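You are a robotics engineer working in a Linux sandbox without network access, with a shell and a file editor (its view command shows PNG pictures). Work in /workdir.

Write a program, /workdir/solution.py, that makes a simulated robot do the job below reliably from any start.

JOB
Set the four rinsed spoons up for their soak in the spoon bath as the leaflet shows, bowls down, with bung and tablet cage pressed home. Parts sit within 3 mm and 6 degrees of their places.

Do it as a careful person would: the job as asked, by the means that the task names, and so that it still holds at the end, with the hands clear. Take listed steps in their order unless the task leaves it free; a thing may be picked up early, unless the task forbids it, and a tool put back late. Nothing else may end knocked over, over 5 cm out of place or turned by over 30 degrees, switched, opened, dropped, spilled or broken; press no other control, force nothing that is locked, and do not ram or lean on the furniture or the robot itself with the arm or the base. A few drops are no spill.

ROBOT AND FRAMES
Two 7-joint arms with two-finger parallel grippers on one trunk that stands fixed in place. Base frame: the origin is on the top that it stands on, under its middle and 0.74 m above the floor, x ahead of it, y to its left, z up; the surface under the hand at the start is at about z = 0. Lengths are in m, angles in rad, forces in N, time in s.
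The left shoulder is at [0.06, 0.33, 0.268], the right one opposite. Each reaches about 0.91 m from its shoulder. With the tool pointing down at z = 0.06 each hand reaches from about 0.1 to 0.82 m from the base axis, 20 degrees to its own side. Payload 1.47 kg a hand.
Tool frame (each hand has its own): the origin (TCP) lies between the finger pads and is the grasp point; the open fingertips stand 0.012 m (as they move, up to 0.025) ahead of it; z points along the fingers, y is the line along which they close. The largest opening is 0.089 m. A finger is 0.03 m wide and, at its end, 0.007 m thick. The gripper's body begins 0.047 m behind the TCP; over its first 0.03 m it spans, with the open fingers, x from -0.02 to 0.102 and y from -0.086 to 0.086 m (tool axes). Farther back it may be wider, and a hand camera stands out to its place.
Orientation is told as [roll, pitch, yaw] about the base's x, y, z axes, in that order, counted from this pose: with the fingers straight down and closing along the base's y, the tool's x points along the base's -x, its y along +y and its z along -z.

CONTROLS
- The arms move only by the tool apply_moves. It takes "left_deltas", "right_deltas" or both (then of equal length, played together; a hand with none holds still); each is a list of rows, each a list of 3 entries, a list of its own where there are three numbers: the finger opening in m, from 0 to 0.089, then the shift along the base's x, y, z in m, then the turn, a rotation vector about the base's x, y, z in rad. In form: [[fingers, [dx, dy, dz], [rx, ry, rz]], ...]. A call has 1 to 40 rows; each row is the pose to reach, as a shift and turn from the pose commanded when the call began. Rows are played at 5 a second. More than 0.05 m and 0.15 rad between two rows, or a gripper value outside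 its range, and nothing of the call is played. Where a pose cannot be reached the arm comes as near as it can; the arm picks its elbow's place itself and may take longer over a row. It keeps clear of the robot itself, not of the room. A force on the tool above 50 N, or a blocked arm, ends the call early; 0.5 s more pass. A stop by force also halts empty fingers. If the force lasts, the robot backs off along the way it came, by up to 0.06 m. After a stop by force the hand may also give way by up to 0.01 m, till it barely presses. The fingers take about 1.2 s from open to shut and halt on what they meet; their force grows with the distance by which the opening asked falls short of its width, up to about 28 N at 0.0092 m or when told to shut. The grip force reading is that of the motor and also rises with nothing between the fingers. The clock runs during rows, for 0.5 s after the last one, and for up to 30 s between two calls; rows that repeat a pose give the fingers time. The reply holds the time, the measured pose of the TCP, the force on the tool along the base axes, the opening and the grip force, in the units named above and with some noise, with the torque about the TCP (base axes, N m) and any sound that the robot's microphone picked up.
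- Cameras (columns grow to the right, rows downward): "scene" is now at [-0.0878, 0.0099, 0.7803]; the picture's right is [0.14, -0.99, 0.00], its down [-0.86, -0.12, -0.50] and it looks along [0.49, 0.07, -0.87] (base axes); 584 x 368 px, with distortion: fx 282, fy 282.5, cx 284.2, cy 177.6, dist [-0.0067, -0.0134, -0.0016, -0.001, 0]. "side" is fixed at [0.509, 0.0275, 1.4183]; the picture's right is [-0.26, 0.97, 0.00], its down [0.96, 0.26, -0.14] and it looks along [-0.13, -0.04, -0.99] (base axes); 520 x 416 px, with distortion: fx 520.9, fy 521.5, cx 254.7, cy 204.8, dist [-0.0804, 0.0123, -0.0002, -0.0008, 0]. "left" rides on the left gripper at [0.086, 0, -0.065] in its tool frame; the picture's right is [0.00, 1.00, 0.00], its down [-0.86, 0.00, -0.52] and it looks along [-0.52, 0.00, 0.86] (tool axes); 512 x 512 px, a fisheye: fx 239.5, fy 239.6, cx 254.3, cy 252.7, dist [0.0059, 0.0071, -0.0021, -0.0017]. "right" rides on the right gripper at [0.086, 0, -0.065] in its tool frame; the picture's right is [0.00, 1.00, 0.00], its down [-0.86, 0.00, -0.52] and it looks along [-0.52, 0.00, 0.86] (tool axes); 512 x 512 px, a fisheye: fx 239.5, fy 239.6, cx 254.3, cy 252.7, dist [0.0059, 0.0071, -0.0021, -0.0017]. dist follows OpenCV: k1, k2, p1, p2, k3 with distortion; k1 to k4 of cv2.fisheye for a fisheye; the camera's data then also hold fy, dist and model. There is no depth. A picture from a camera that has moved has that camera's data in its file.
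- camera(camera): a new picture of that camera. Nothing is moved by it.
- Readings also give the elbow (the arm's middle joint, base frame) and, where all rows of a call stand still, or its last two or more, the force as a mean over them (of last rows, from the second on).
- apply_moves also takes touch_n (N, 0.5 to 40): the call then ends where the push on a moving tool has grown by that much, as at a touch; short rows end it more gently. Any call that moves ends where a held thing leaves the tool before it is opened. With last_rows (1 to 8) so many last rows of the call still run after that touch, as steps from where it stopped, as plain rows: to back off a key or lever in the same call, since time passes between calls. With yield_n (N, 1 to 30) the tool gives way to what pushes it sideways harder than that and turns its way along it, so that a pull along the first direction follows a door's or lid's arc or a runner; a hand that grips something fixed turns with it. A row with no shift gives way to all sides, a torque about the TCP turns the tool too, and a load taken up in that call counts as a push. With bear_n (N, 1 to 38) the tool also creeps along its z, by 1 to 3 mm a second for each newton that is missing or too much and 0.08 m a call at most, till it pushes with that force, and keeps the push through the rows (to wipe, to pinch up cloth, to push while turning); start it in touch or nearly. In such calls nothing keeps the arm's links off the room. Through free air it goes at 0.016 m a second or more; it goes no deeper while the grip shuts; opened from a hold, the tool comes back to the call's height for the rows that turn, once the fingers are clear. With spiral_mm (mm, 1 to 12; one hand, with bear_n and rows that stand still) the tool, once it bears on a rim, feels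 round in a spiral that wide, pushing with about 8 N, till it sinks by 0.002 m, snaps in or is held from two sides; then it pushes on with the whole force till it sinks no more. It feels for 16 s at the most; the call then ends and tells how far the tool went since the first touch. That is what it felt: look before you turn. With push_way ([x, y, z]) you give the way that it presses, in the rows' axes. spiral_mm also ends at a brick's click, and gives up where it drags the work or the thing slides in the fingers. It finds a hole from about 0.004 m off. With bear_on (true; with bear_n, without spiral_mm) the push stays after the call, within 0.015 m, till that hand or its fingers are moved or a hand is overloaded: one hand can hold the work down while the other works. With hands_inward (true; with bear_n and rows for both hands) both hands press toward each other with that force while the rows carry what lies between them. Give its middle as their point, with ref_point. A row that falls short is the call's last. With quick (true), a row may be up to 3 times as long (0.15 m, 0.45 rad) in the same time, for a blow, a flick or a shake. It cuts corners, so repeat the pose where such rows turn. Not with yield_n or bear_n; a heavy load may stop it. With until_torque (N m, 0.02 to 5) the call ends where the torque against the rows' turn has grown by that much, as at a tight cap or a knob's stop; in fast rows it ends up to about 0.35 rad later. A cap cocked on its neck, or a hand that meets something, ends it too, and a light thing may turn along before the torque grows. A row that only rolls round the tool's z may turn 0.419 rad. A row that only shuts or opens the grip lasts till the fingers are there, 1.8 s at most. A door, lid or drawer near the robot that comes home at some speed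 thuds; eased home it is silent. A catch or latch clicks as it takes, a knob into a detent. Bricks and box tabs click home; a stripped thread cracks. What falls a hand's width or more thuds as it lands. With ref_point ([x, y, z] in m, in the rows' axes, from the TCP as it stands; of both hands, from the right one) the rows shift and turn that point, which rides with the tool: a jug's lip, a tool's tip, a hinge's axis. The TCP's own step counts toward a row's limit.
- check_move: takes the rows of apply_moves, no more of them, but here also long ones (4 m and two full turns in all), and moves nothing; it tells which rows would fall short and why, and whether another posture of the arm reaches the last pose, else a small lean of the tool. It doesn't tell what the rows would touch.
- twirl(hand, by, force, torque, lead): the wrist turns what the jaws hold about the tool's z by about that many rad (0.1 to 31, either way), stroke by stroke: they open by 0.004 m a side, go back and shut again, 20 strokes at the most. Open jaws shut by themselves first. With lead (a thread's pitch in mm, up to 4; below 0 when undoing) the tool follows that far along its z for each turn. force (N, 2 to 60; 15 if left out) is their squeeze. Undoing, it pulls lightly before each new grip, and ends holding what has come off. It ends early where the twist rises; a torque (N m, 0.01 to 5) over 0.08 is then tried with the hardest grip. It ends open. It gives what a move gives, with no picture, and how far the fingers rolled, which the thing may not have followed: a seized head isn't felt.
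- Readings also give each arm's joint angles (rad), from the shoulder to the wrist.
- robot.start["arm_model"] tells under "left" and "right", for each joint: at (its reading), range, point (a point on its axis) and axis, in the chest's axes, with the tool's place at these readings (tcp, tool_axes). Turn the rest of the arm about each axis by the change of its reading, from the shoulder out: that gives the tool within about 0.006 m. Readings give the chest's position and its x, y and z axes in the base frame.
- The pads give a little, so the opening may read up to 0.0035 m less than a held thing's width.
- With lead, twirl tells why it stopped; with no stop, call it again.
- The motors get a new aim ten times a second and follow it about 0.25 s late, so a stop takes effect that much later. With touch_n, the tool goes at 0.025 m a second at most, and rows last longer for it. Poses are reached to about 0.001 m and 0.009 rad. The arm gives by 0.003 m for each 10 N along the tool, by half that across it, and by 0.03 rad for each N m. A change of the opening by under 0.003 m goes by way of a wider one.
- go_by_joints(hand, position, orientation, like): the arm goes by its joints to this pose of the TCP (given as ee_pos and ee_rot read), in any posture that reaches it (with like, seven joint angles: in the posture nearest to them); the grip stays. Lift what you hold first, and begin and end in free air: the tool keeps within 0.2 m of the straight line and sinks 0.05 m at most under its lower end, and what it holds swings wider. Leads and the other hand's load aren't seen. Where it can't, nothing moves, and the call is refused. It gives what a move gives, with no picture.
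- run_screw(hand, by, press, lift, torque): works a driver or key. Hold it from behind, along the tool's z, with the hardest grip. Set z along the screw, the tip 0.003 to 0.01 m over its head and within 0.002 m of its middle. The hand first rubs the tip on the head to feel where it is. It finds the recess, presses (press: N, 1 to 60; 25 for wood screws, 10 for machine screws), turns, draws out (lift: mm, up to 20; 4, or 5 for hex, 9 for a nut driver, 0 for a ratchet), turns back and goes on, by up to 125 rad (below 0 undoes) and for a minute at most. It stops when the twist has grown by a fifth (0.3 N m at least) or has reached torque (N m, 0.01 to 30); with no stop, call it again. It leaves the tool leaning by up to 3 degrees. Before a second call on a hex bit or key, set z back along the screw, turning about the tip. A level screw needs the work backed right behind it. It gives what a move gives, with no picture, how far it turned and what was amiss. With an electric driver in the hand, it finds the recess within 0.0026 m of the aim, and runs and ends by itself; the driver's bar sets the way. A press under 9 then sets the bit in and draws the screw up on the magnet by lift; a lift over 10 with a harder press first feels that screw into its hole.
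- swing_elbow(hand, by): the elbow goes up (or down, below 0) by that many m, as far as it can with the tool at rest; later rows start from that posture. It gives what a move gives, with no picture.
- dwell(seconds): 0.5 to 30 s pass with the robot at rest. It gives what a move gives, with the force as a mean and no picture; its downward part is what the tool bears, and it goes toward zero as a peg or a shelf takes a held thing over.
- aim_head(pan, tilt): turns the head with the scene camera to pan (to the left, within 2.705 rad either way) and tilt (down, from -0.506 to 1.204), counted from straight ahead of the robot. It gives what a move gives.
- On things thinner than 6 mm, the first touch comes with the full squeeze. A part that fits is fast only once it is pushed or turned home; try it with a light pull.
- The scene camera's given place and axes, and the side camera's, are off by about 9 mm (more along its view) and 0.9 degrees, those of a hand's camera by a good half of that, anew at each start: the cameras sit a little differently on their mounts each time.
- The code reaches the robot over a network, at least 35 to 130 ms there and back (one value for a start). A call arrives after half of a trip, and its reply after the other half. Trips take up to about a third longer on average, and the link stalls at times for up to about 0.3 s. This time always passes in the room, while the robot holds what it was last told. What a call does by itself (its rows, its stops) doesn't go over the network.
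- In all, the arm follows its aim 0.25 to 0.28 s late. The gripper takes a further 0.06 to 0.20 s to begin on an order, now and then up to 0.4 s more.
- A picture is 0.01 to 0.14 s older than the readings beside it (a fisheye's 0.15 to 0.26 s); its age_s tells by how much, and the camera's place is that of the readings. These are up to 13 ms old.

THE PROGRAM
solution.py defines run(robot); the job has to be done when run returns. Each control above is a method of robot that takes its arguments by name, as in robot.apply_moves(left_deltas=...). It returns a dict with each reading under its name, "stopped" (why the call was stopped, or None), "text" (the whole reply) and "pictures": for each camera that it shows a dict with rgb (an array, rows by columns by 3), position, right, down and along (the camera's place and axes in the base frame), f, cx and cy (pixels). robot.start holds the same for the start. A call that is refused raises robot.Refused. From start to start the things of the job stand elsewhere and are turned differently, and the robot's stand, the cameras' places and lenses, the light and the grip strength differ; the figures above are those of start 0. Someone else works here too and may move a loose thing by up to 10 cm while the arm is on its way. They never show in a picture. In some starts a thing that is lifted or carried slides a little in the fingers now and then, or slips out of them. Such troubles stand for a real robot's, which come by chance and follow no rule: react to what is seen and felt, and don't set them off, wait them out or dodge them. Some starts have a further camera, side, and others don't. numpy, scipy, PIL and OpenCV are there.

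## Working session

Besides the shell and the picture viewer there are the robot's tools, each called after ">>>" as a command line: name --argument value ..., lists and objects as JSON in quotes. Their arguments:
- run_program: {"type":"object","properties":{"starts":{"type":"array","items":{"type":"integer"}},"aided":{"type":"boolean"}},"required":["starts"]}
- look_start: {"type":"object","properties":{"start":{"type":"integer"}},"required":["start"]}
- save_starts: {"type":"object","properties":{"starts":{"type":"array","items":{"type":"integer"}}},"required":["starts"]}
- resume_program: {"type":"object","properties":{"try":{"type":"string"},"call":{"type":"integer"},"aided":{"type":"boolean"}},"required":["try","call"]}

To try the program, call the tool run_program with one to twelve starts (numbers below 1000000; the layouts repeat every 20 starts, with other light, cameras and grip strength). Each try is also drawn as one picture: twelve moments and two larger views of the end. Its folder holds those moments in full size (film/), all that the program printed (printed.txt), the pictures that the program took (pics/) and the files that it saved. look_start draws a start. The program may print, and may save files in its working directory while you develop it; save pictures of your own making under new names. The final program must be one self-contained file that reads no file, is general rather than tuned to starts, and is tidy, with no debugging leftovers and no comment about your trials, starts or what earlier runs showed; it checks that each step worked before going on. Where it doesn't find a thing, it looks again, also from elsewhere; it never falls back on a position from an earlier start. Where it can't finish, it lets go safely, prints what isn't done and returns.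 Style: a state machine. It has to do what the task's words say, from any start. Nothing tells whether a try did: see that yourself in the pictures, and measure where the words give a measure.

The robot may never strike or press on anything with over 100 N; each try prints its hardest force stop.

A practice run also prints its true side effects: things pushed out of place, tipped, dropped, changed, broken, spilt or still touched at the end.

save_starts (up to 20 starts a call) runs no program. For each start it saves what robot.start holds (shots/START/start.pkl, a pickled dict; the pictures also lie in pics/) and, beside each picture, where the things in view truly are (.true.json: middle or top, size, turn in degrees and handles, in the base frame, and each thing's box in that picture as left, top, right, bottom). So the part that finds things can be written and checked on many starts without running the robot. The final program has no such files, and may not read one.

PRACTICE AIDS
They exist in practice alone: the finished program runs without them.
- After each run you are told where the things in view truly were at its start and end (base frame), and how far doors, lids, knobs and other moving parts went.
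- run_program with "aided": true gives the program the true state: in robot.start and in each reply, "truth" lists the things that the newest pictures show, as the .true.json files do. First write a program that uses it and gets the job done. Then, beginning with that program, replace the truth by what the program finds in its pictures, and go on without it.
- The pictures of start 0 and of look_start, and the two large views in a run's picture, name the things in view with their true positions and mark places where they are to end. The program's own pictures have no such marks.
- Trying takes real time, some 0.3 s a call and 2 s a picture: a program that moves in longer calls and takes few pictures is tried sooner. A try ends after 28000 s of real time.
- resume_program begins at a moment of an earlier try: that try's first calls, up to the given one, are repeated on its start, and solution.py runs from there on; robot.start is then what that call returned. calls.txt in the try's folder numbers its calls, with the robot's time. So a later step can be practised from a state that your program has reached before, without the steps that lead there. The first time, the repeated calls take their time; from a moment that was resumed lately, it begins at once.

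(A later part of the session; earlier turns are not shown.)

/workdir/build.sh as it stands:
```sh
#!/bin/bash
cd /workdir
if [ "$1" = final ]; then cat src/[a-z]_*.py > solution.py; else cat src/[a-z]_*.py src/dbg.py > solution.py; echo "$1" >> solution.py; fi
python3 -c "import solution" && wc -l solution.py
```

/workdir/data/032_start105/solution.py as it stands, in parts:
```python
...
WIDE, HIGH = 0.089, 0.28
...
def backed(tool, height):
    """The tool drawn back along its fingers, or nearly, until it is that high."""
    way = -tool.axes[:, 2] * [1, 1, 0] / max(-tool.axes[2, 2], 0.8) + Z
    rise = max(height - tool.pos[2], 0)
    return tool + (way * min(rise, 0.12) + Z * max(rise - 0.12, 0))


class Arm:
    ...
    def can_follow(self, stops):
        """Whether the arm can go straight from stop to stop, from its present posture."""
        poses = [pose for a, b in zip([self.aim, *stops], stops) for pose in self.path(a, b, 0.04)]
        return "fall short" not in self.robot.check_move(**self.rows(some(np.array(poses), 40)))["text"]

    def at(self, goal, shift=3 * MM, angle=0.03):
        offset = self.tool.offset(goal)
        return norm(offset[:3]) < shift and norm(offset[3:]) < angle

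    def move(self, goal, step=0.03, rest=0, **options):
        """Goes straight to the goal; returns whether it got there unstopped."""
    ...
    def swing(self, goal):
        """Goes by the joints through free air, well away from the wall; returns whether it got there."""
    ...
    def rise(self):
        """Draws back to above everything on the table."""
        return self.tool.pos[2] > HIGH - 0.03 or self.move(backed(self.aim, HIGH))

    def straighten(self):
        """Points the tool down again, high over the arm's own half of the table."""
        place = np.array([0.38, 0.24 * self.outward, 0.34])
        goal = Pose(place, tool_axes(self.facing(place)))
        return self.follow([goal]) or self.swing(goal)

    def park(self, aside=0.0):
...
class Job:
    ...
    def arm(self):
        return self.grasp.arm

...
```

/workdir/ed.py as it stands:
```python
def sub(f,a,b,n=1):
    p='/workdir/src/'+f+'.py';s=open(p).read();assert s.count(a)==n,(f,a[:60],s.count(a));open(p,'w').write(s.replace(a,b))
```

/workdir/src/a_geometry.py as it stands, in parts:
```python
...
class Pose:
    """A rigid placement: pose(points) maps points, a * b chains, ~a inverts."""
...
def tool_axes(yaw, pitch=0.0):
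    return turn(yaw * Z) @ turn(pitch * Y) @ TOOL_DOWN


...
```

View /workdir/start0/pics/000_side.png

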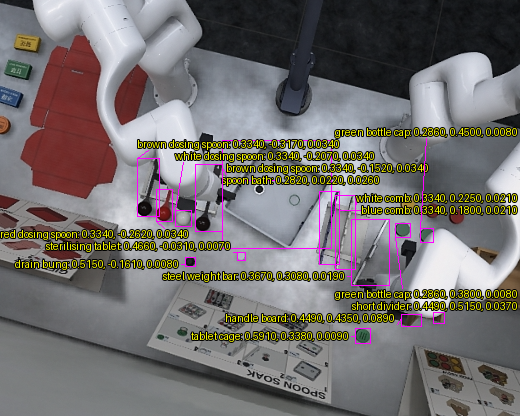

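```bash
cd /workdir; python3 - <<'E'
from ed import sub
sub('h_job','''        above = any(arm.swing(backed(goal, height)) and arm.can_follow([goal]) for height in (HIGH, 0.2))
        return above and arm.move(goal)
''','''        return (arm.swing_over(goal) or arm.park() and arm.swing_over(goal)) and arm.move(goal)
''')
sub('d_arm','''    def follow(self, stops, step=0.04):
''','''    def swing_over(self, goal):
        """Swings to above the goal; returns whether the tool can go straight down to it from there."""
        return any(self.swing(backed(goal, height)) and self.can_follow([goal]) for height in (HIGH, 0.2))

    def follow(self, stops, step=0.04):
''')
sub('d_arm','''        rest = Pose([0.30, 0.50 * self.outward, 0.36], tool_axes(1.9 * self.outward))
        if not self.at(rest, 0.02, 0.2):
            if aside:
                self.move(self.aim + aside * self.outward * Y)
            self.rise()
            if not self.swing(rest) and self.straighten():
                self.swing(rest)
''','''        """Takes the hand out to its own side, which also unwinds the arm; returns whether it got there."""
        rest = Pose([0.30, 0.50 * self.outward, 0.36], tool_axes(1.9 * self.outward))
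        if self.at(rest, 0.02, 0.2):
            return True
        if aside:
            self.move(self.aim + aside * self.outward * Y)
        self.rise()
        return self.swing(rest) or self.straighten() and self.swing(rest)
''')
E
./build.sh final; awk 'length>120' solution.py; python3 t_names.py; cat src/a_geometry.py src/e_parts.py
```

```text
1867 solution.py
"""Sets four spoons up in the spoon bath, with bung, tablet, cage, combs and weight bar."""
import copy
import heapq
from dataclasses import dataclass, field, replace
from itertools import islice, product

import cv2
import numpy as np
from numpy.linalg import norm
from scipy.optimize import least_squares
from scipy.spatial import cKDTree
from scipy.spatial.transform import Rotation

# ---------------------------------------------------------------- geometry

MM = 0.001
X, Y, Z = np.eye(3)
TOOL_DOWN = np.diag([-1.0, 1.0, -1.0])


def unit(vectors):
    return vectors / (norm(vectors, axis=-1, keepdims=True) + 1e-12)


def wrap(angle):
    return (angle + np.pi) % (2 * np.pi) - np.pi


def turn(vector):
    return cv2.Rodrigues(np.asarray(vector, float))[0]


def turn_vector(matrix):
    return Rotation.from_matrix(matrix).as_rotvec()


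def heading(yaw):
    return np.array([np.cos(yaw), np.sin(yaw), 0.0])


def bearing(vector):
    return np.arctan2(vector[1], vector[0])


def distances(tree, points, limit):
    """From each point to the nearest one in the tree; infinite beyond the limit."""
    return tree.query(points, distance_upper_bound=limit)[0]


def within(tree, points, limit):
    return np.isfinite(distances(tree, points, limit))


class Pose:
    """A rigid placement: pose(points) maps points, a * b chains, ~a inverts."""

    def __init__(self, pos=(0, 0, 0), axes=np.eye(3)):
        self.pos, self.axes = np.array(pos, float), np.array(axes, float)

    def __call__(self, points):
        return np.asarray(points) @ self.axes.T + self.pos

    def __mul__(self, other):
        return Pose(self(other.pos), self.axes @ other.axes)

    def __invert__(self):
        return Pose(-self.pos @ self.axes, self.axes.T)

    def __add__(self, shift):
        return Pose(self.pos + shift, self.axes)

    def back(self, distance):
        """Drawn back against its own z."""
        return self + -distance * self.axes[:, 2]

    def nudged(self, step):
        """Shifted by step[:3] and turned by step[3:], both in its own axes."""
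        return self * Pose(step[:3], turn(step[3:]))

    def spun(self, angle):
        """Turned about its own z."""
        return self.nudged([0, 0, 0, 0, 0, angle])

    def offset(self, other):
        """The step that nudges this pose onto the other."""
        return np.r_[(other.pos - self.pos) @ self.axes, turn_vector(self.axes.T @ other.axes)]


def tool_axes(yaw, pitch=0.0):
    return turn(yaw * Z) @ turn(pitch * Y) @ TOOL_DOWN


class Shape:
    """A solid made of lofts (stacks of rings, in mm), as triangles and samples of its convex edges."""

    def __init__(self, *lofts, spacing=2.5 * MM):
        triangles, edges = [], []
        for rings in lofts:
            caps = rings[[0, -1]].mean(1, keepdims=True) + 0 * rings[:1]
            rings = np.concatenate([caps[:1], rings, caps[1:]]) * MM
            a, d = rings[:-1], rings[1:]
            b, c = np.roll(a, -1, 1), np.roll(d, -1, 1)
            normals = unit(np.cross(c - a, d - b))
            triangles += [np.stack(t, 2).reshape(-1, 3, 3) for t in ((a[1:], b[1:], c[1:]), (a[:-1], c[:-1], d[:-1]))]
            edges.append(np.stack([a[1:], b[1:], normals[1:], normals[:-1]], 2).reshape(-1, 4, 3))
            edges.append(np.stack([a, d, np.roll(normals, 1, 1), normals], 2).reshape(-1, 4, 3))
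        self.triangles = np.concatenate(triangles)
        start, end, left, right = np.concatenate(edges).transpose(1, 0, 2)
        convex = np.sum(np.cross(left, right) * unit(end - start), 1) > 0.02
        counts = np.ceil(norm(end - start, axis=1) / spacing - 0.3).astype(int) * convex
        index = np.repeat(np.arange(len(counts)), counts)
        along = np.concatenate([(np.arange(n) + 0.5) / n for n in counts if n])[:, None]
        self.points = start[index] + along * (end - start)[index]
        self.tangents = unit(end - start)[index]
        self.faces = np.stack([left[index], right[index]])
        self.sharp = np.sum(left * right, 1)[index] < 0.8
        random = np.random.default_rng(0)
        area = norm(np.cross(*(self.triangles[:, 1:] - self.triangles[:, :1]).transpose(1, 0, 2)), axis=1)
        chosen = self.triangles[random.choice(len(area), 400, p=area / area.sum())]
        self.skin = np.einsum("nk,nkd->nd", random.dirichlet([2, 2, 2], 400), chosen)
        self.cloud, self.middle = np.r_[self.points, self.skin], (self.points.min(0) + self.points.max(0)) / 2
        self.tree = cKDTree(self.cloud)

    def across(self, direction):
        """The same solid with only those edges that run roughly in this direction."""
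        shape, keep = copy.copy(self), np.abs(self.tangents @ direction) > 0.8
        shape.points, shape.tangents = self.points[keep], self.tangents[keep]
        shape.faces, shape.sharp = self.faces[:, keep], self.sharp[keep]
        return shape

    def same_spot(self, pose, other):
        """Whether the two poses put its middle over the same spot of the table."""
        return norm((pose(self.middle) - other(self.middle))[:2]) < 12 * MM

    def hides(self, eye, points):
        """Which points lie behind the solid as seen from the eye, all in its own frame."""
        corners = self.triangles - eye
        normal = np.cross(corners[:, 1] - corners[:, 0], corners[:, 2] - corners[:, 0])
        depth = np.sum(normal * corners[:, 0], 1)
        corners, normal, depth = corners[depth < 0], normal[depth < 0], depth[depth < 0]
        rays = points - eye - 1.5 * MM * unit(points - eye)
        hit = rays @ normal.T < depth
        for i in range(3):
            hit &= rays @ np.cross(corners[:, i - 1], corners[:, i]).T < 0
        return hit.any(1)

    def outline(self, eye):
        """Indices of the edge samples that show from the eye."""
        facing = np.sum(self.faces * (eye - self.points), 2) > 0
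        index = np.flatnonzero((facing[0] != facing[1]) | (facing[0] & self.sharp))
        return index[~self.hides(eye, self.points[index])]


def lathe(profile, centre=(0, 0), sides=28):
    """Loft round an upright axis from (radius, height) pairs."""
    circle = [heading(a) for a in np.arange(sides) * 2 * np.pi / sides]
    return np.array([[r * c + [*centre, z] for c in circle] for r, z in profile])


def beam(sections):
    """Loft along x from (x, width, bottom, top) sections."""
    return np.array([[[x, -w / 2, low], [x, w / 2, low], [x, w / 2, high], [x, -w / 2, high]]
                     for x, w, low, high in sections], float)


def tray(profile, half, corner):
    """Loft round a rounded rectangle from (outset, height) pairs."""
    angles = np.radians([q + a for q in (0, 90, 180, 270) for a in (0, 30, 60, 90)])
    signs = np.repeat([[1, 1, 0], [-1, 1, 0], [-1, -1, 0], [1, -1, 0]], 4, 0)
    centres = signs * [half[0] - corner, half[1] - corner, 0]
    return np.array([[c + (corner + out) * heading(a) + z * Z for c, a in zip(centres, angles)] for out, z in profile])


def comb(gap):
    flank = [(-gap / 2 - 4.8, 34), (-gap / 2, 25), (-gap / 2 + 0.01, 20)]
    notch = flank + [(-x, z) for x, z in flank[::-1]]
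    top = [(-101, 34)] + [(middle + x, z) for middle in (-70.5, -23.5, 23.5, 70.5) for x, z in notch] + [(101, 34)]
    return Shape(beam([(x, 4.8, 0, z) for x, z in top]))


BUNG = Shape(lathe([(10.5, 0), (10.5, 4.5), (13.6, 4.51), (13.6, 6), (7.6, 6.01), (7.6, 16.7)]))
TABLET = Shape(lathe([(11.0, 0.2), (11.0, 12.6)]))
CAGE = Shape(lathe([(16, 15), (16, 0.3), (18.3, 0.3), (18.3, 17)], sides=36))
BAR_TOP = [(-101, 9.3), (-19.4, 9.3), (-19.39, 37.7), (19.39, 37.7), (19.4, 9.3), (101, 9.3)]
BAR = Shape(beam([(x, 7.3, 0, z) for x, z in BAR_TOP]))
BOWL = [(20.2, 1)] + [(20.2 * np.cos(a), 2.8 + 20 * np.sin(a)) for a in np.arange(0, 1.5, 0.28)]
SPOON = Shape(beam([(x, w, 1.7, 3.8) for x, w in ((-94.7, 20.8), (-50, 18.4), (-43, 9.7), (44, 8.9), (58, 22.6))]),
              lathe(BOWL, (74.9, 0)))
DRAIN, RING = (50.4, 9.05), (-48.1, -16.05)
MARKS = lathe([(10.85, 10.6), (10.85, 10.7)], DRAIN), lathe([(14.8, 6.1), (14.8, 6.2)], RING)
WALLS = tray([(2.5, 0), (2.5, 49), (7.2, 49.01), (7.2, 52), (0, 52), (0, 6)], (102.5, 104.5), 3)
FLOOR_MARKS, BATH, MARKED_BATH = Shape(*MARKS), Shape(WALLS, spacing=5 * MM), Shape(WALLS, *MARKS, spacing=3.5 * MM)
GUIDES = np.array([[x, y + side, top] for x in (-100, -96, 96, 100)
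                   for y, top in ((34, 46), (-16, 50), (-66, 46)) for side in (-7, 0, 7)]) * MM
SPOON_RAILS = np.array([[x, y, 1] for x in (-68, -64, -60, 33, 37, 41) for y in range(-27, 28, 3)]) * MM
COMB_RACK = np.array([[x, y, 10 * (abs(x) > 56)] for x in np.linspace(-72, 72, 31) for y in range(-56, 57, 4)]) * MM
COMB_RAILS = COMB_RACK[np.abs(COMB_RACK[:, 1]) < 21 * MM]
FLOOR, HALF_LENGTH, HALF_BATH = 6 * MM, 101 * MM, 102.5 * MM


# ---------------------------------------------------------------- the parts

WHITE, BLACK = [(0.1, -0.04, -0.08), (1, 0.04, 0.08)], [(-3, -0.05, -0.05), (-0.7, 0.05, 0.06)]
GREEN, BLUE = [(-0.8, -0.8, -0.2), (0.1, -0.4, 0.05)], [(-1.5, -0.1, 0.2), (-0.2, 0.05, 0.9)]
BROWN, RED = [(-3, 0, -0.1), (-0.7, 0.15, 0.03)], [(-1, 0.6, -0.7), (0, 1.3, -0.3)]
STEEL = [(-0.6, -0.04, -0.05), (1, 0.04, 0.06)]
# How far a fit may move a part that stands level, and one that lies anyhow.
LEVEL, LOOSE = [4 * MM, 4 * MM, 0.7 * MM, 0.003, 0.003, 0.03], [4 * MM, 4 * MM, 4 * MM, 0.1, 0.06, 0.06]


@dataclass(eq=False)
class Part:
    """One thing to set into the bath. Sizes are in mm, in its own frame: x along it, z up from its foot."""
    name: str
    shape: Shape
    colour: list
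    seat: tuple  # x, y, z and yaw in the bath's frame
    rests: tuple  # heights at which it stands level: on the table, and in its rack or the bath
    holds: list  # x, fingertip height and width of each place to grip it when upright
    typical: float  # what a good sighting scores
    pinches: tuple = (0,)  # x of each place to grip it when it has fallen over
    rack: np.ndarray = None  # points on the rack that it may stand in at first
    snaps: bool = False
    pose: Pose = None
    origin: Pose = None
    level: bool = True
    gripped: bool = False
    slid: bool = False  # whether the last try only drew it aside
    seated: bool = False
    tries: int = 0
    misses: int = 0
    failed: list = field(default_factory=list)  # grasps that did not come off
    doubts: list = field(default_factory=list)  # poses at which it proved not to lie

    @property
    def round(self):
        return self.shape in (BUNG, TABLET, CAGE)

    @property
    def spans_bath(self):
        return not self.round and self.shape is not SPOON

    @property
    def hover(self):
        """A height of its foot at which it is still clear of its seat."""
        return 0.03 if self.round else 0.058

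    def seats(self, bath):
        """All its poses in the bath that look like the leaflet."""
        count = 1 if self.shape is SPOON else 16 if self.shape in (BUNG, TABLET) else 2
        *place, yaw = self.seat
        return [bath * Pose(np.array(place) * MM, turn((yaw + n * 2 * np.pi / count) * Z)) for n in range(count)]

    def nearest_seat(self, bath):
        return min(self.seats(bath), key=lambda seat: norm(seat.offset(self.pose)[3:]))

    def trust(self, pose):
        """Falls with each time that it was not found to lie like this."""
        times = sum(norm(pose(self.shape.middle) - doubt(self.shape.middle)) < 12 * MM
                    and pose.axes[:, 2] @ doubt.axes[:, 2] > 0.9 for doubt in self.doubts)
        return 0.8 ** min(times, 4)

    def settled(self, pose, level=False):
        """The pose kept out of the table and made exactly level if it nearly is, and whether it is."""
        height = min(self.rests, key=lambda rest: abs(rest * MM - pose.pos[2])) * MM
        upright = pose.axes[2, 2] > 0.99 and (self.round or abs(pose.axes[2, 0]) < 0.03)
        if level or upright and abs(pose.pos[2] - height) < 3 * MM:
            return Pose([*pose.pos[:2], height], turn(bearing(pose.axes[:, 0]) * Z)), True
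        return pose + max(0, -pose(self.shape.points)[:, 2].min()) * Z, False

    def lies(self):
        """The ways it may lie, in groups: attitudes, yaws, whether it is level then, and how likely that is."""
        yaws = np.radians(np.arange(0, 360, 20 if self.round else 2.5))
        distinct = yaws[:1] if self.round else yaws[:len(yaws) // 2] if self.spans_bath else yaws
        yield [Pose(height * MM * Z) for height in self.rests], distinct, True, 1.0
        if not self.origin:
            return
        if self.round:
            rolls = {BUNG: (35, 75, 119, 150, 180), TABLET: (30, 60, 90), CAGE: (30, 60, 90, 135, 180)}[self.shape]
            ends = [(height, height) for height in (0, 6, 14, 24, 36)]
        else:
            rolls = (0, 50, 90, 130, 180) if self.spans_bath else (0, 60, -60, 180)
            ends = list(product((0, 13, 26, 39, 52), repeat=2))
        for roll in rolls:
            poses = [Pose(axes=turn((a - b) / 190 * Y) @ turn(np.radians(roll) * X)) for a, b in ends]
            rolled = self.shape.points @ turn(np.radians(roll) * X)[2]
            attitudes = [pose + ((a + b) / 2 * MM - rolled.min()) * Z for pose, (a, b) in zip(poses, ends)]
            yield attitudes, yaws, False, 0.9 if roll in (0, 90, 119, 180) else 0.75


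def list_parts():
    """The parts in the leaflet's order."""
    across = (0, -7, 7, -10.5, 10.5)
    bung = Part("bung", BUNG, BLACK, seat=(*DRAIN, 7, 0), rests=(0, 6), typical=0.28, snaps=True,
                holds=[(x, 9, 15.7) for x in across] + [(0, 10.5, 15.7)])
    tablet = Part("tablet", TABLET, WHITE, seat=(*RING, 6, 0), rests=(0, 6), typical=0.38,
                  holds=[(x, 5, 22.6) for x in across])
    cage = Part("tablet cage", CAGE, GREEN, seat=(*RING, 6, 0), rests=(0, 6), typical=0.5, snaps=True,
                holds=[(x, 4, 36.5) for x in across] + [(0, 10.5, 36.5)])
    combs = [Part(name, comb(gap), colour, seat=(0, y, 6, 0), rests=(0, 4), typical=typical, rack=rack,
                  holds=[(x, 12, 4.7) for x in (0, -20, 20, -40, 40, -55, 55)],
                  pinches=(0, -47, 47, -90, 90, -101, 101))
             for name, gap, colour, y, typical, rack in (("blue comb", 12.4, BLUE, 34, 0.15, COMB_RAILS),
                                                         ("white comb", 22.7, WHITE, -66, 0.13, COMB_RACK))]
    spoons = [Part(name, SPOON, colour, seat=(x, -0.2, 25, np.pi / 2), rests=(0, 23), typical=0.26, rack=SPOON_RAILS,
                   holds=[(along, -0.4, 9.1) for along in (12.5, 6, -3)], pinches=(12, -10, -28, 30, -65, 75))
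              for name, colour, x in (("white spoon", WHITE, -70.5), ("first brown spoon", BROWN, -23.5),
                                      ("second brown spoon", BROWN, 23.5), ("red spoon", RED, 70.5))]
    bar = Part("weight bar", BAR, STEEL, seat=(0, -16, 31, 0), rests=(0, 4), typical=0.17, rack=COMB_RAILS,
               holds=[(0, 14, 8.1), (-47, 2, 8.1), (47, 2, 8.1)], pinches=(0, -38, 38, -55, 55, -80, 80))
    return [bung, tablet, cage, *combs, *spoons, bar]


def turned_to_slots(pose, views):
    """The cage's pose turned to match its slots, and how clearly they show."""
    grid = np.array([[[x, y, 17] for x in np.arange(-3, 4) * 3.25] for y in range(-6, 7, 3)]) * MM
    poses = [pose.spun(yaw) for yaw in np.radians(np.arange(0, 180, 1.5))]
    points = np.array([p(grid) for p in poses]).reshape(-1, 7, 3)
    stripes = np.array([1, -2, 2, -2, 2, -2, 1]) / 6
    contrasts = [(tone(view.colours(view.pixels(points)))[..., 0] @ stripes).reshape(len(poses), -1).mean(1)
                 for view in views if view.shows(pose(grid[2])).all()] or [np.zeros(len(poses))]
    best = np.argmax(np.sum(contrasts, 0))
    return poses[best], np.mean(contrasts, 0)[best]


def refine(part, pose, views, spread, screens=(), reaches=(7, 4, 2.5, 1.5)):
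    """Fits the part to the nearest views; returns its pose and a score that also counts the cage's slots."""
    views = sorted(views, key=lambda view: norm(view.camera.pos - pose.pos))[:6]
    pose, score = fit(part.shape, pose, views, spread, reaches, screens)
    if part.shape is CAGE and pose.axes[2, 2] > 0.97:
        pose, clarity = turned_to_slots(pose, views)
        score *= np.clip(clarity / 0.08, 0.2, 1)
    return pose, score


@dataclass
class Sighting:
    pose: Pose
    level: bool
    promise: float  # what colour and likelihood make of the fit's score
    quality: float = 0.0  # near 1 for a true one


def held_pose(part, held, views):
    """Where the part sits in the tool's frame, now that it may have slid in the fingers."""
    views, ends = [view.mapped(~view.tool) for view in views], part.shape.across(held.axes[1])
    guesses = [(0, 0, 1.0)] + [(x, 0, 0.8) for x in range(-14, 15, 2) if x]
    guesses += [(0, z, 0.65 if part.spans_bath else 0.8) for z in range(2, 11, 2)]
    if not part.round:
        guesses += [(x, z, 0.6) for x in range(-10, 11, 2) for z in (4, 7) if x]
    found, spread = [], [7e-4, 7e-4 if part.round else 2e-4, 4e-4, 1e-3, 7e-3, 1e-3]
    for x, z, chance in guesses:
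        pose, score = fit(ends, held + [x * MM, 0, z * MM], views, spread, (3, 2, 2))
        found.append((score * chance, pose))
    _, pose = max(found, key=lambda guess: guess[0])
    return pose if part.round else fit(part.shape, pose, views, [1e-5, 7e-4, 1e-5, 1e-3, 1e-4, 5e-3], (3, 2))[0]
```

```bash
cd /workdir; cat src/b_vision.py src/c_search.py
```

```text
# ---------------------------------------------------------------- pictures

CAMERA_PLACE = np.array([0.086, 0.0, -0.065])
BODY_ROW = 410
FINGER_PROFILE = [(0, 7, 13), (35, 11, 15), (42, 17, 15), (58, 33, 15), (72, 42, 15)]
OPPONENT = np.array([[1 / 3, 1 / 3, 1 / 3], [1, -1, 0], [-0.5, -0.5, 1]], np.float32)


def tip_reach(opening):
    """How far the fingertips stand ahead of the TCP."""
    return np.sqrt(0.055 ** 2 - (opening / 2 - 0.0089) ** 2) - 0.0298


class View:
    """A hand camera's picture; it shares its arm's correction of the camera's mount."""

    def __init__(self, picture, tool, opening, mount):
        self.lens = {key: picture[key] for key in ("f", "fy", "cx", "cy", "dist")}
        u, _, vt = np.linalg.svd(np.array([picture[key] for key in ("right", "down", "along")]).T)
        self.nominal = Pose(picture["position"], u @ vt)
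        self.tool, self.opening, self.mount = tool, opening, mount
        self.rgb = np.asarray(picture["rgb"], np.uint8)
        self.usable = self.clear_of_gripper()
        colours = self.rgb[self.usable][::7] + 4.0
        tint = colours / colours.mean(1, keepdims=True)
        neutral = np.abs(tint - np.median(tint, 0)).max(1) < 0.06
        self.grey = np.median(tint[neutral], 0) * np.median(colours[neutral])

    @property
    def camera(self):
        return self.nominal.nudged(self.mount)

    def pixels(self, points, camera=None):
        x, y, z = np.moveaxis((~(camera or self.camera))(points), -1, 0)
        radius = np.hypot(x, y) + 1e-12
        angle = np.arctan2(radius, z)
        scale = angle * np.polyval([*self.lens["dist"][::-1], 1], np.minimum(angle, 1.4) ** 2) / radius
        cols, rows = self.lens["f"] * scale * x + self.lens["cx"], self.lens["fy"] * scale * y + self.lens["cy"]
        return np.stack([cols, rows], -1)

    def clear_of_gripper(self):
        mask = cv2.circle(np.zeros(self.rgb.shape[:2], np.uint8), (256, 256), 270, 1, -1)
        for side, pair in product((1, -1), zip(FINGER_PROFILE, FINGER_PROFILE[1:])):
            corners = [[x * MM, side * (self.opening / 2 + y * MM), tip_reach(self.opening) - up * MM]
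                       for up, out, half in pair for y in (0, out) for x in (-half, half)]
            cv2.fillConvexPoly(mask, cv2.convexHull(self.pixels(self.tool(corners)).round().astype(np.int32)), 0)
        mask[BODY_ROW:] = 0
        return cv2.erode(mask, np.ones((5, 5)), borderValue=0) > 0

    def sees(self, pixels):
        cols, rows = np.moveaxis(np.clip(pixels.round().astype(int), 0, np.array(self.usable.shape[::-1]) - 1), -1, 0)
        return self.usable[rows, cols]

    def shows(self, points):
        """Which points are in the picture and not behind the gripper."""
        pixels = self.pixels(points)
        between_fingers = np.abs((~self.tool)(points)[:, 1]) < self.opening / 2 + MM
        return self.sees(pixels) | (between_fingers & (pixels[:, 1] > 3) & (pixels[:, 1] < BODY_ROW))

    def mapped(self, change):
        """The same view with its camera and tool carried over into another frame."""
        view = copy.copy(self)
        view.nominal, view.tool = change * self.nominal, change * self.tool
        return view

    def colours(self, pixels):
        """Brightness, red-green and blue-yellow at a grid of pixels, relative to the picture's grey."""
        image = ((self.rgb + np.float32(4)) / self.grey.astype(np.float32)) @ OPPONENT.T
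        return cv2.remap(image, pixels.astype(np.float32), None, cv2.INTER_LINEAR)

    def edges(self, points, tangents, reach):
        """For each edge sample: the nearby edge pixel, the normal there and a weight from 0 to 1."""
        pixels = self.pixels(points)
        along = self.pixels(points + 0.1 * MM * tangents) - pixels
        length = norm(along, axis=1) * norm(points - self.camera.pos, axis=1) / (0.1 * MM * self.lens["f"])
        along = unit(along)
        normals = along @ [[0, 1], [-1, 0]]
        steps = np.arange(-reach - 2.5, reach + 2.6, 0.5)
        grid = pixels[:, None, None] + np.array([-1.2, 0, 1.2])[:, None, None] * along[:, None, None] \
            + steps[:, None] * normals[:, None, None]
        strips = self.colours(grid.reshape(len(points), -1, 2)).reshape(*grid.shape[:3], 3)
        profile = strips.mean(1)
        across = norm(cv2.filter2D(profile, -1, np.array([[-1, -2, -3, -2, 0, 2, 3, 2, 1]]) / 18), axis=2)
        sideways = norm(strips[:, 2] - strips[:, 0], axis=2) / 2.4
        contrast = across / (profile[..., 0] + 0.25)
        clear = contrast ** 2 / (contrast ** 2 + 0.02 ** 2) / (1 + (sideways / (0.5 * across + 1e-6)) ** 2)
        before, middle, after = across[:, 4:-6], across[:, 5:-5], across[:, 6:-4]
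        peak = (middle >= before) & (middle > after)
        shift = steps[5:-5] + 0.25 * (before - after) / np.minimum(before - 2 * middle + after, -1e-9)
        weight = clear[:, 5:-5] * peak
        best = np.argmax(weight * middle ** 0.3 * np.exp(-(steps[5:-5] / reach) ** 2), 1)
        shift, weight = (a[np.arange(len(best)), best] for a in (shift * peak, weight))
        return pixels + shift[:, None] * normals, normals, weight * (length > 0.3)


def fit(shape, pose, views, spread, reaches=(3, 2, 1.5, 1.5), screens=(), mount=None):
    """Moves the pose, within its spread (six standard deviations), onto the edges in the views.

    Screens are (shape, pose) pairs that may hide it. A given mount is corrected too, in place.
    Returns the pose and the share of its outline that the pictures confirm.
    """
    prior, shown = pose, []
    for view in views:
        eye = view.camera.pos
        index = shape.outline((~pose)(eye))
        index = index[view.shows(pose(shape.points[index]))]
        for other, place in screens:
            index = index[~other.hides((~place)(eye), (~place * pose)(shape.points[index]))]
        if len(index) > 2:
            shown.append((view, shape.points[index], shape.tangents[index]))
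    if not shown:
        return pose, 0.0
    stiffness = np.r_[1 / np.asarray(spread) ** 2, [] if mount is None else [1 / 0.01 ** 2] * 6]
    for reach in reaches:
        errors, slopes, weights = [], [], []
        for view, points, tangents in shown:
            found, normals, weight = view.edges(pose(points), tangents @ pose.axes.T, reach)
            pixels = view.pixels(pose(points))
            shifts = [view.pixels(pose(points) + 1e-6 * axis) - pixels for axis in (X, Y, Z)]
            slope = np.stack([np.sum(shift * normals, 1) for shift in shifts], 1) / 1e-6
            blocks = [(points, slope @ pose.axes)]
            if mount is not None:
                blocks.append(((~view.camera * pose)(points), -slope @ view.camera.axes))
            slopes.append(np.hstack([m for arm, push in blocks for m in (push, np.cross(arm, push))]))
            errors.append(np.sum((found - pixels) * normals, 1))
            weights.append(weight)
        errors, slopes, weights = map(np.concatenate, (errors, slopes, weights))
        drift = np.r_[prior.offset(pose), [] if mount is None else mount]
        step = np.zeros(len(drift))
        for _ in range(6):
            trust = weights / (1 + ((errors - slopes @ step) / (reach / 3)) ** 2)
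            step = np.linalg.solve(slopes.T @ (slopes * trust[:, None]) + np.diag(stiffness),
                                   slopes.T @ (trust * errors) - stiffness * drift)
        pose = pose.nudged(step[:6])
        if mount is not None:
            mount += step[6:]
    matches = weights * np.exp(-(errors - slopes @ step) ** 2)
    lengthwise = np.concatenate([np.abs(tangents[:, 0]) > 0.95 for _, _, tangents in shown])
    shares = [matches[group].sum() / (group.sum() + 3) for group in (lengthwise, ~lengthwise) if group.sum() > 5]
    return pose, np.prod(shares) ** (1 / len(shares)) if shares else 0.0


# ---------------------------------------------------------------- finding things

CELL = 2.5 * MM


def some(items, count):
    """At most that many of the items, evenly spread."""
    return items[np.linspace(0, len(items) - 1, min(count, len(items))).astype(int)]


def tone(colours):
    """Log brightness and two hues from a view's colours."""
    light = np.maximum(colours[..., :1], 0.02)
    return np.concatenate([np.log(light + 0.03), colours[..., 1:] / (light + 0.15)], -1)


def likeness(tones, colour):
    """1 where the tones lie between the colour's two limits, falling to 0 outside."""
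    low, high = np.array(colour, np.float32)
    outside = np.maximum(low - tones, 0) + np.maximum(tones - high, 0)
    return np.exp(-np.sum((outside / np.array([0.3, 0.1, 0.1], np.float32)) ** 2, -1))


def resampled(image, step, origin, size):
    """The image on a grid of that size, which begins at the origin and has that step, both in pixels."""
    return cv2.warpAffine(image, np.c_[np.eye(2) * step, origin], size, flags=cv2.INTER_LINEAR | cv2.WARP_INVERSE_MAP)


class Overhead:
    """A view redrawn as if its camera looked straight down."""
    HALF, FOCUS = 260, 190

    def __init__(self, view):
        self.eye = view.camera.pos
        u, v = np.mgrid[-self.HALF:self.HALF, -self.HALF:self.HALF][::-1] / self.FOCUS
        pixels = view.pixels(self.eye + np.dstack([u, v, -np.ones_like(u)]))
        self.tones = tone(view.colours(pixels))
        self.valid = cv2.erode(view.sees(pixels).astype(np.float32), np.ones((3, 3)))
        self.trust = self.valid / (1 + (u ** 2 + v ** 2) ** 3).astype(np.float32)

    def features(self, blur):
        """Edge direction (as a doubled angle), tones and ones, all weighted by trust."""
        gx, gy = (cv2.Sobel(self.tones, -1, *order, scale=1 / 8) for order in ((1, 0), (0, 1)))
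        xx, xy, yy = (np.sum(a * b, 2) for a, b in ((gx, gx), (gx, gy), (gy, gy)))
        edges = cv2.GaussianBlur(np.dstack([xx - yy, 2 * xy]) / (xx + yy + 0.025 ** 2)[..., None], (0, 0), blur)
        return np.dstack([edges, self.tones, np.ones_like(xx)]) * self.trust[..., None]

    def onto(self, image, corner, size, height):
        """The image laid on a level grid at that height."""
        scale = self.FOCUS / (self.eye[2] - height)
        return resampled(image, CELL * scale, self.HALF + (corner - self.eye[:2]) * scale, size)


class Chart:
    """What several views agree on, level by level, over a rectangle of the table."""
    LEVEL, BORDER = 4 * MM, 66

    def __init__(self, views, low, high, blur=0.7):
        self.low = np.array(low[:2], float)
        self.size = ((np.array(high[:2]) - self.low) / CELL).astype(int) + 1
        self.layers = [(sheet, sheet.features(blur)) for sheet in map(Overhead, views)]
        self.levels = {}

    def level(self, index):
        """The mean edge directions and tones at that level."""
        if index not in self.levels:
            corner, size = self.low - self.BORDER * CELL, (self.size + 2 * self.BORDER).tolist()
            total = sum(sheet.onto(image, corner, size, index * self.LEVEL) for sheet, image in self.layers)
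            count = total[..., 5:]
            edges = total[..., :2] / (count + 0.15 * len(self.layers) ** 0.5)
            self.levels[index] = edges.transpose(2, 0, 1).copy(), total[..., 2:5] / (count + 1e-3)
        return self.levels[index]

    def search(self, shape, colour, attitudes, yaws, count):
        """The best places, apart from each other, for the shape in any of the attitudes and yaws."""
        best, choice = np.zeros(self.size[::-1], np.float32), np.zeros(self.size[::-1], int)
        poses, alike = [], {}
        for attitude in attitudes:
            eye = (~attitude)([1e-3, 2e-3, 10])
            index = shape.outline(eye)
            index = index[np.hypot(*(shape.tangents[index] @ attitude.axes.T)[:, :2].T) > 0.7]
            lengthwise = np.abs(shape.tangents[index, 0]) > 0.95
            index = np.r_[some(index[lengthwise], 28), some(index[~lengthwise], 16)]
            skin = shape.skin[~shape.hides(eye, shape.skin)][:12 if colour else 0]
            for yaw in yaws:
                pose = Pose(axes=turn(yaw * Z)) * attitude
                doubled = 2 * bearing(pose.axes @ shape.tangents[index].T)
                score = np.zeros_like(best)
                for (level, window), angle in zip(self.windows(pose(shape.points[index])), doubled):
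                    for layer, weight in zip(self.level(level)[0], (np.cos(angle), np.sin(angle))):
                        cv2.scaleAdd(layer[window], -weight / len(index), score, score)
                if colour:
                    match = np.zeros_like(best)
                    for level, window in self.windows(pose(skin)):
                        if level not in alike:
                            alike[level] = likeness(self.level(level)[1], colour)
                        match += alike[level][window]
                    score *= 0.2 + 0.8 * match / len(skin)
                choice[score > best] = len(poses)
                np.maximum(best, score, out=best)
                poses.append(pose)
        peaks = (best == cv2.dilate(best, np.ones((7, 7)))) & (best > 0)
        spots, choices, scores = self.low + CELL * np.argwhere(peaks)[:, ::-1], choice[peaks], best[peaks]
        return [(poses[choices[i]] + [*spots[i], 0], scores[i]) for i in np.argsort(-scores)[:count]]

    def windows(self, points):
        for col, row, level in (points / [CELL, CELL, self.LEVEL] + [self.BORDER, self.BORDER, 0]).round().astype(int):
            yield level, np.s_[row:row + self.size[1], col:col + self.size[0]]


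def find_bath(views, low, high, rough=False):
    """The bath's pose, up to a quarter turn, and its score; rough allows for an uncorrected mount."""
    places = Chart(views, low, high, blur=2).search(BATH, None, [Pose()], np.radians(np.arange(0, 90, 2)), 2)
    spread = [0.01, 0.01, 0.01, 0.01, 0.01, 0.05] if rough else [0.01, 0.01, 0.001, 0.001, 0.001, 0.05]
    fits = [fit(BATH, pose.spun(yaw), views, spread, (8, 5, 3, 2)) for pose, _ in places for yaw in (0, np.pi / 2)]
    return max(fits, key=lambda found: found[1], default=(None, 0.0))


def nearest_turn(pose, like):
    """The quarter turn of the pose that is nearest to the other."""
    return pose.spun(np.round(pose.offset(like)[5] / (np.pi / 2)) * np.pi / 2)


def calibrate(views, guess):
    """Corrects the mount that the views share from the empty bath; returns the bath's pose and score."""
    mount, corners = views[0].mount, np.array([[-105, -105, 52], [105, -105, 52], [105, 105, 52], [-105, 105, 52]]) * MM
    sightings = [(view, *find_bath([view], guess.pos - 0.06, guess.pos + 0.06, rough=True)) for view in views]
    sightings = [(view.nominal, ~view.camera * nearest_turn(pose, guess))
                 for view, pose, score in sightings if score > 0.5]
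    if len(sightings) < 3:
        return guess, 0.0

    def misfit(steps):
        places = [(camera.nudged(steps[:6]) * seen)(corners) for camera, seen in sightings]
        return np.r_[np.ravel(places - (guess + steps[6:9]).spun(steps[9])(corners)) / (2 * MM),
                     steps[:6] / 0.01, (guess.pos[2] + steps[8]) / MM]

    guess = Pose(guess.pos, turn(bearing(guess.axes[:, 0]) * Z))
    steps = least_squares(misfit, np.zeros(10), loss="soft_l1", x_scale=0.01).x
    mount[:] = steps[:6]

    def drain_light(pose):
        spots = [(view, view.pixels(pose([[*DRAIN, 8]] * np.array(MM)))) for view in views]
        return np.median([view.colours(spot[None])[0, 0, 0] for view, spot in spots if view.sees(spot)[0]] or [9])

    pose = min(((guess + steps[6:9]).spun(steps[9] + n * np.pi / 2) for n in range(4)), key=drain_light)
    pose += -pose.pos[2] * Z
    pose, marks = fit(FLOOR_MARKS, pose, views, [0.01, 0.01, 2e-4, 2e-4, 2e-4, 0.1], (8, 6, 4, 3), mount=mount)
    pose, rim = fit(BATH, pose, views, [0.01, 0.01, 0.002, 0.002, 0.002, 0.1], (4, 3, 2, 1.5, 1.5), mount=mount)
    return pose, min(marks, rim)


def relief(views):
    """Points on whatever stands on the table, by stereo between level views a few centimetres apart."""
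    base, *others = sheets = [Overhead(view) for view in views]
    images = [s.tones - cv2.GaussianBlur(s.tones, (0, 0), 4) for s in sheets]
    size, top = base.valid.shape, base.eye[2]
    nearness = np.arange(1 / (top + 0.03), 1 / 0.09, 0.09)
    heights = top - 1 / nearness
    costs = np.zeros((len(heights), *size), np.float16)
    for cost, height in zip(costs, heights):
        errors = []
        for sheet, image in zip(others, images[1:]):
            scale = (top - height) / (sheet.eye[2] - height)
            origin = base.HALF * (1 - scale) + (base.eye - sheet.eye)[:2] * base.FOCUS / (sheet.eye[2] - height)
            moved, valid = (resampled(layer, scale, origin, size) for layer in (image, sheet.valid))
            gap, power = (cv2.blur(cv2.transform(squares, np.ones((1, 3))), (7, 7))
                          for squares in ((moved - images[0]) ** 2, moved ** 2 + images[0] ** 2))
            errors.append(np.where(valid > 0.99, (gap + 0.0005) / (power + 0.0005), 1))
        cost[:] = np.mean(errors, 0)
    slope = np.hypot(*(cv2.Sobel(base.tones[..., 0], -1, *order, scale=1 / 8) for order in ((1, 0), (0, 1))))
    rows, cols = np.nonzero((slope > 0.03) & (base.valid > 0))
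    costs = costs[:, rows, cols]
    best = costs[1:-1].argmin(0) + 1
    below, least, above = (costs[best + step, np.arange(len(best))].astype(float) for step in (-1, 0, 1))
    rival = np.where(np.abs(np.arange(len(heights))[:, None] - best) > 3, costs, 1).min(0)
    index = best + np.clip((below - above) / (2 * np.maximum(below - 2 * least + above, 1e-4)), -0.5, 0.5)
    rays = np.c_[(cols - base.HALF) / base.FOCUS, (rows - base.HALF) / base.FOCUS, -np.ones(len(rows))]
    points = base.eye + rays / np.interp(index, np.arange(len(heights)), nearness)[:, None]
    points = points[(least < 0.2) & (rival > 2 * least + 0.1) & (points[:, 2] > 8 * MM)]
    return points[cKDTree(points).query_ball_point(points, 8 * MM, return_length=True) > 12]


def confirmed(clouds):
    """The stereo points that a second cloud bears out, and the others that lie in a large patch."""
    points = np.concatenate(clouds)
    twice = np.sum([within(cKDTree(cloud), points, 12 * MM) for cloud in clouds], 0) > 1
    patch = np.concatenate([cKDTree(cloud).query_ball_point(cloud, 0.03, return_length=True) for cloud in clouds])
    return points[twice], points[~twice & (patch * (1 - points[:, 2] / 0.35) ** 2 > 60)]
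```

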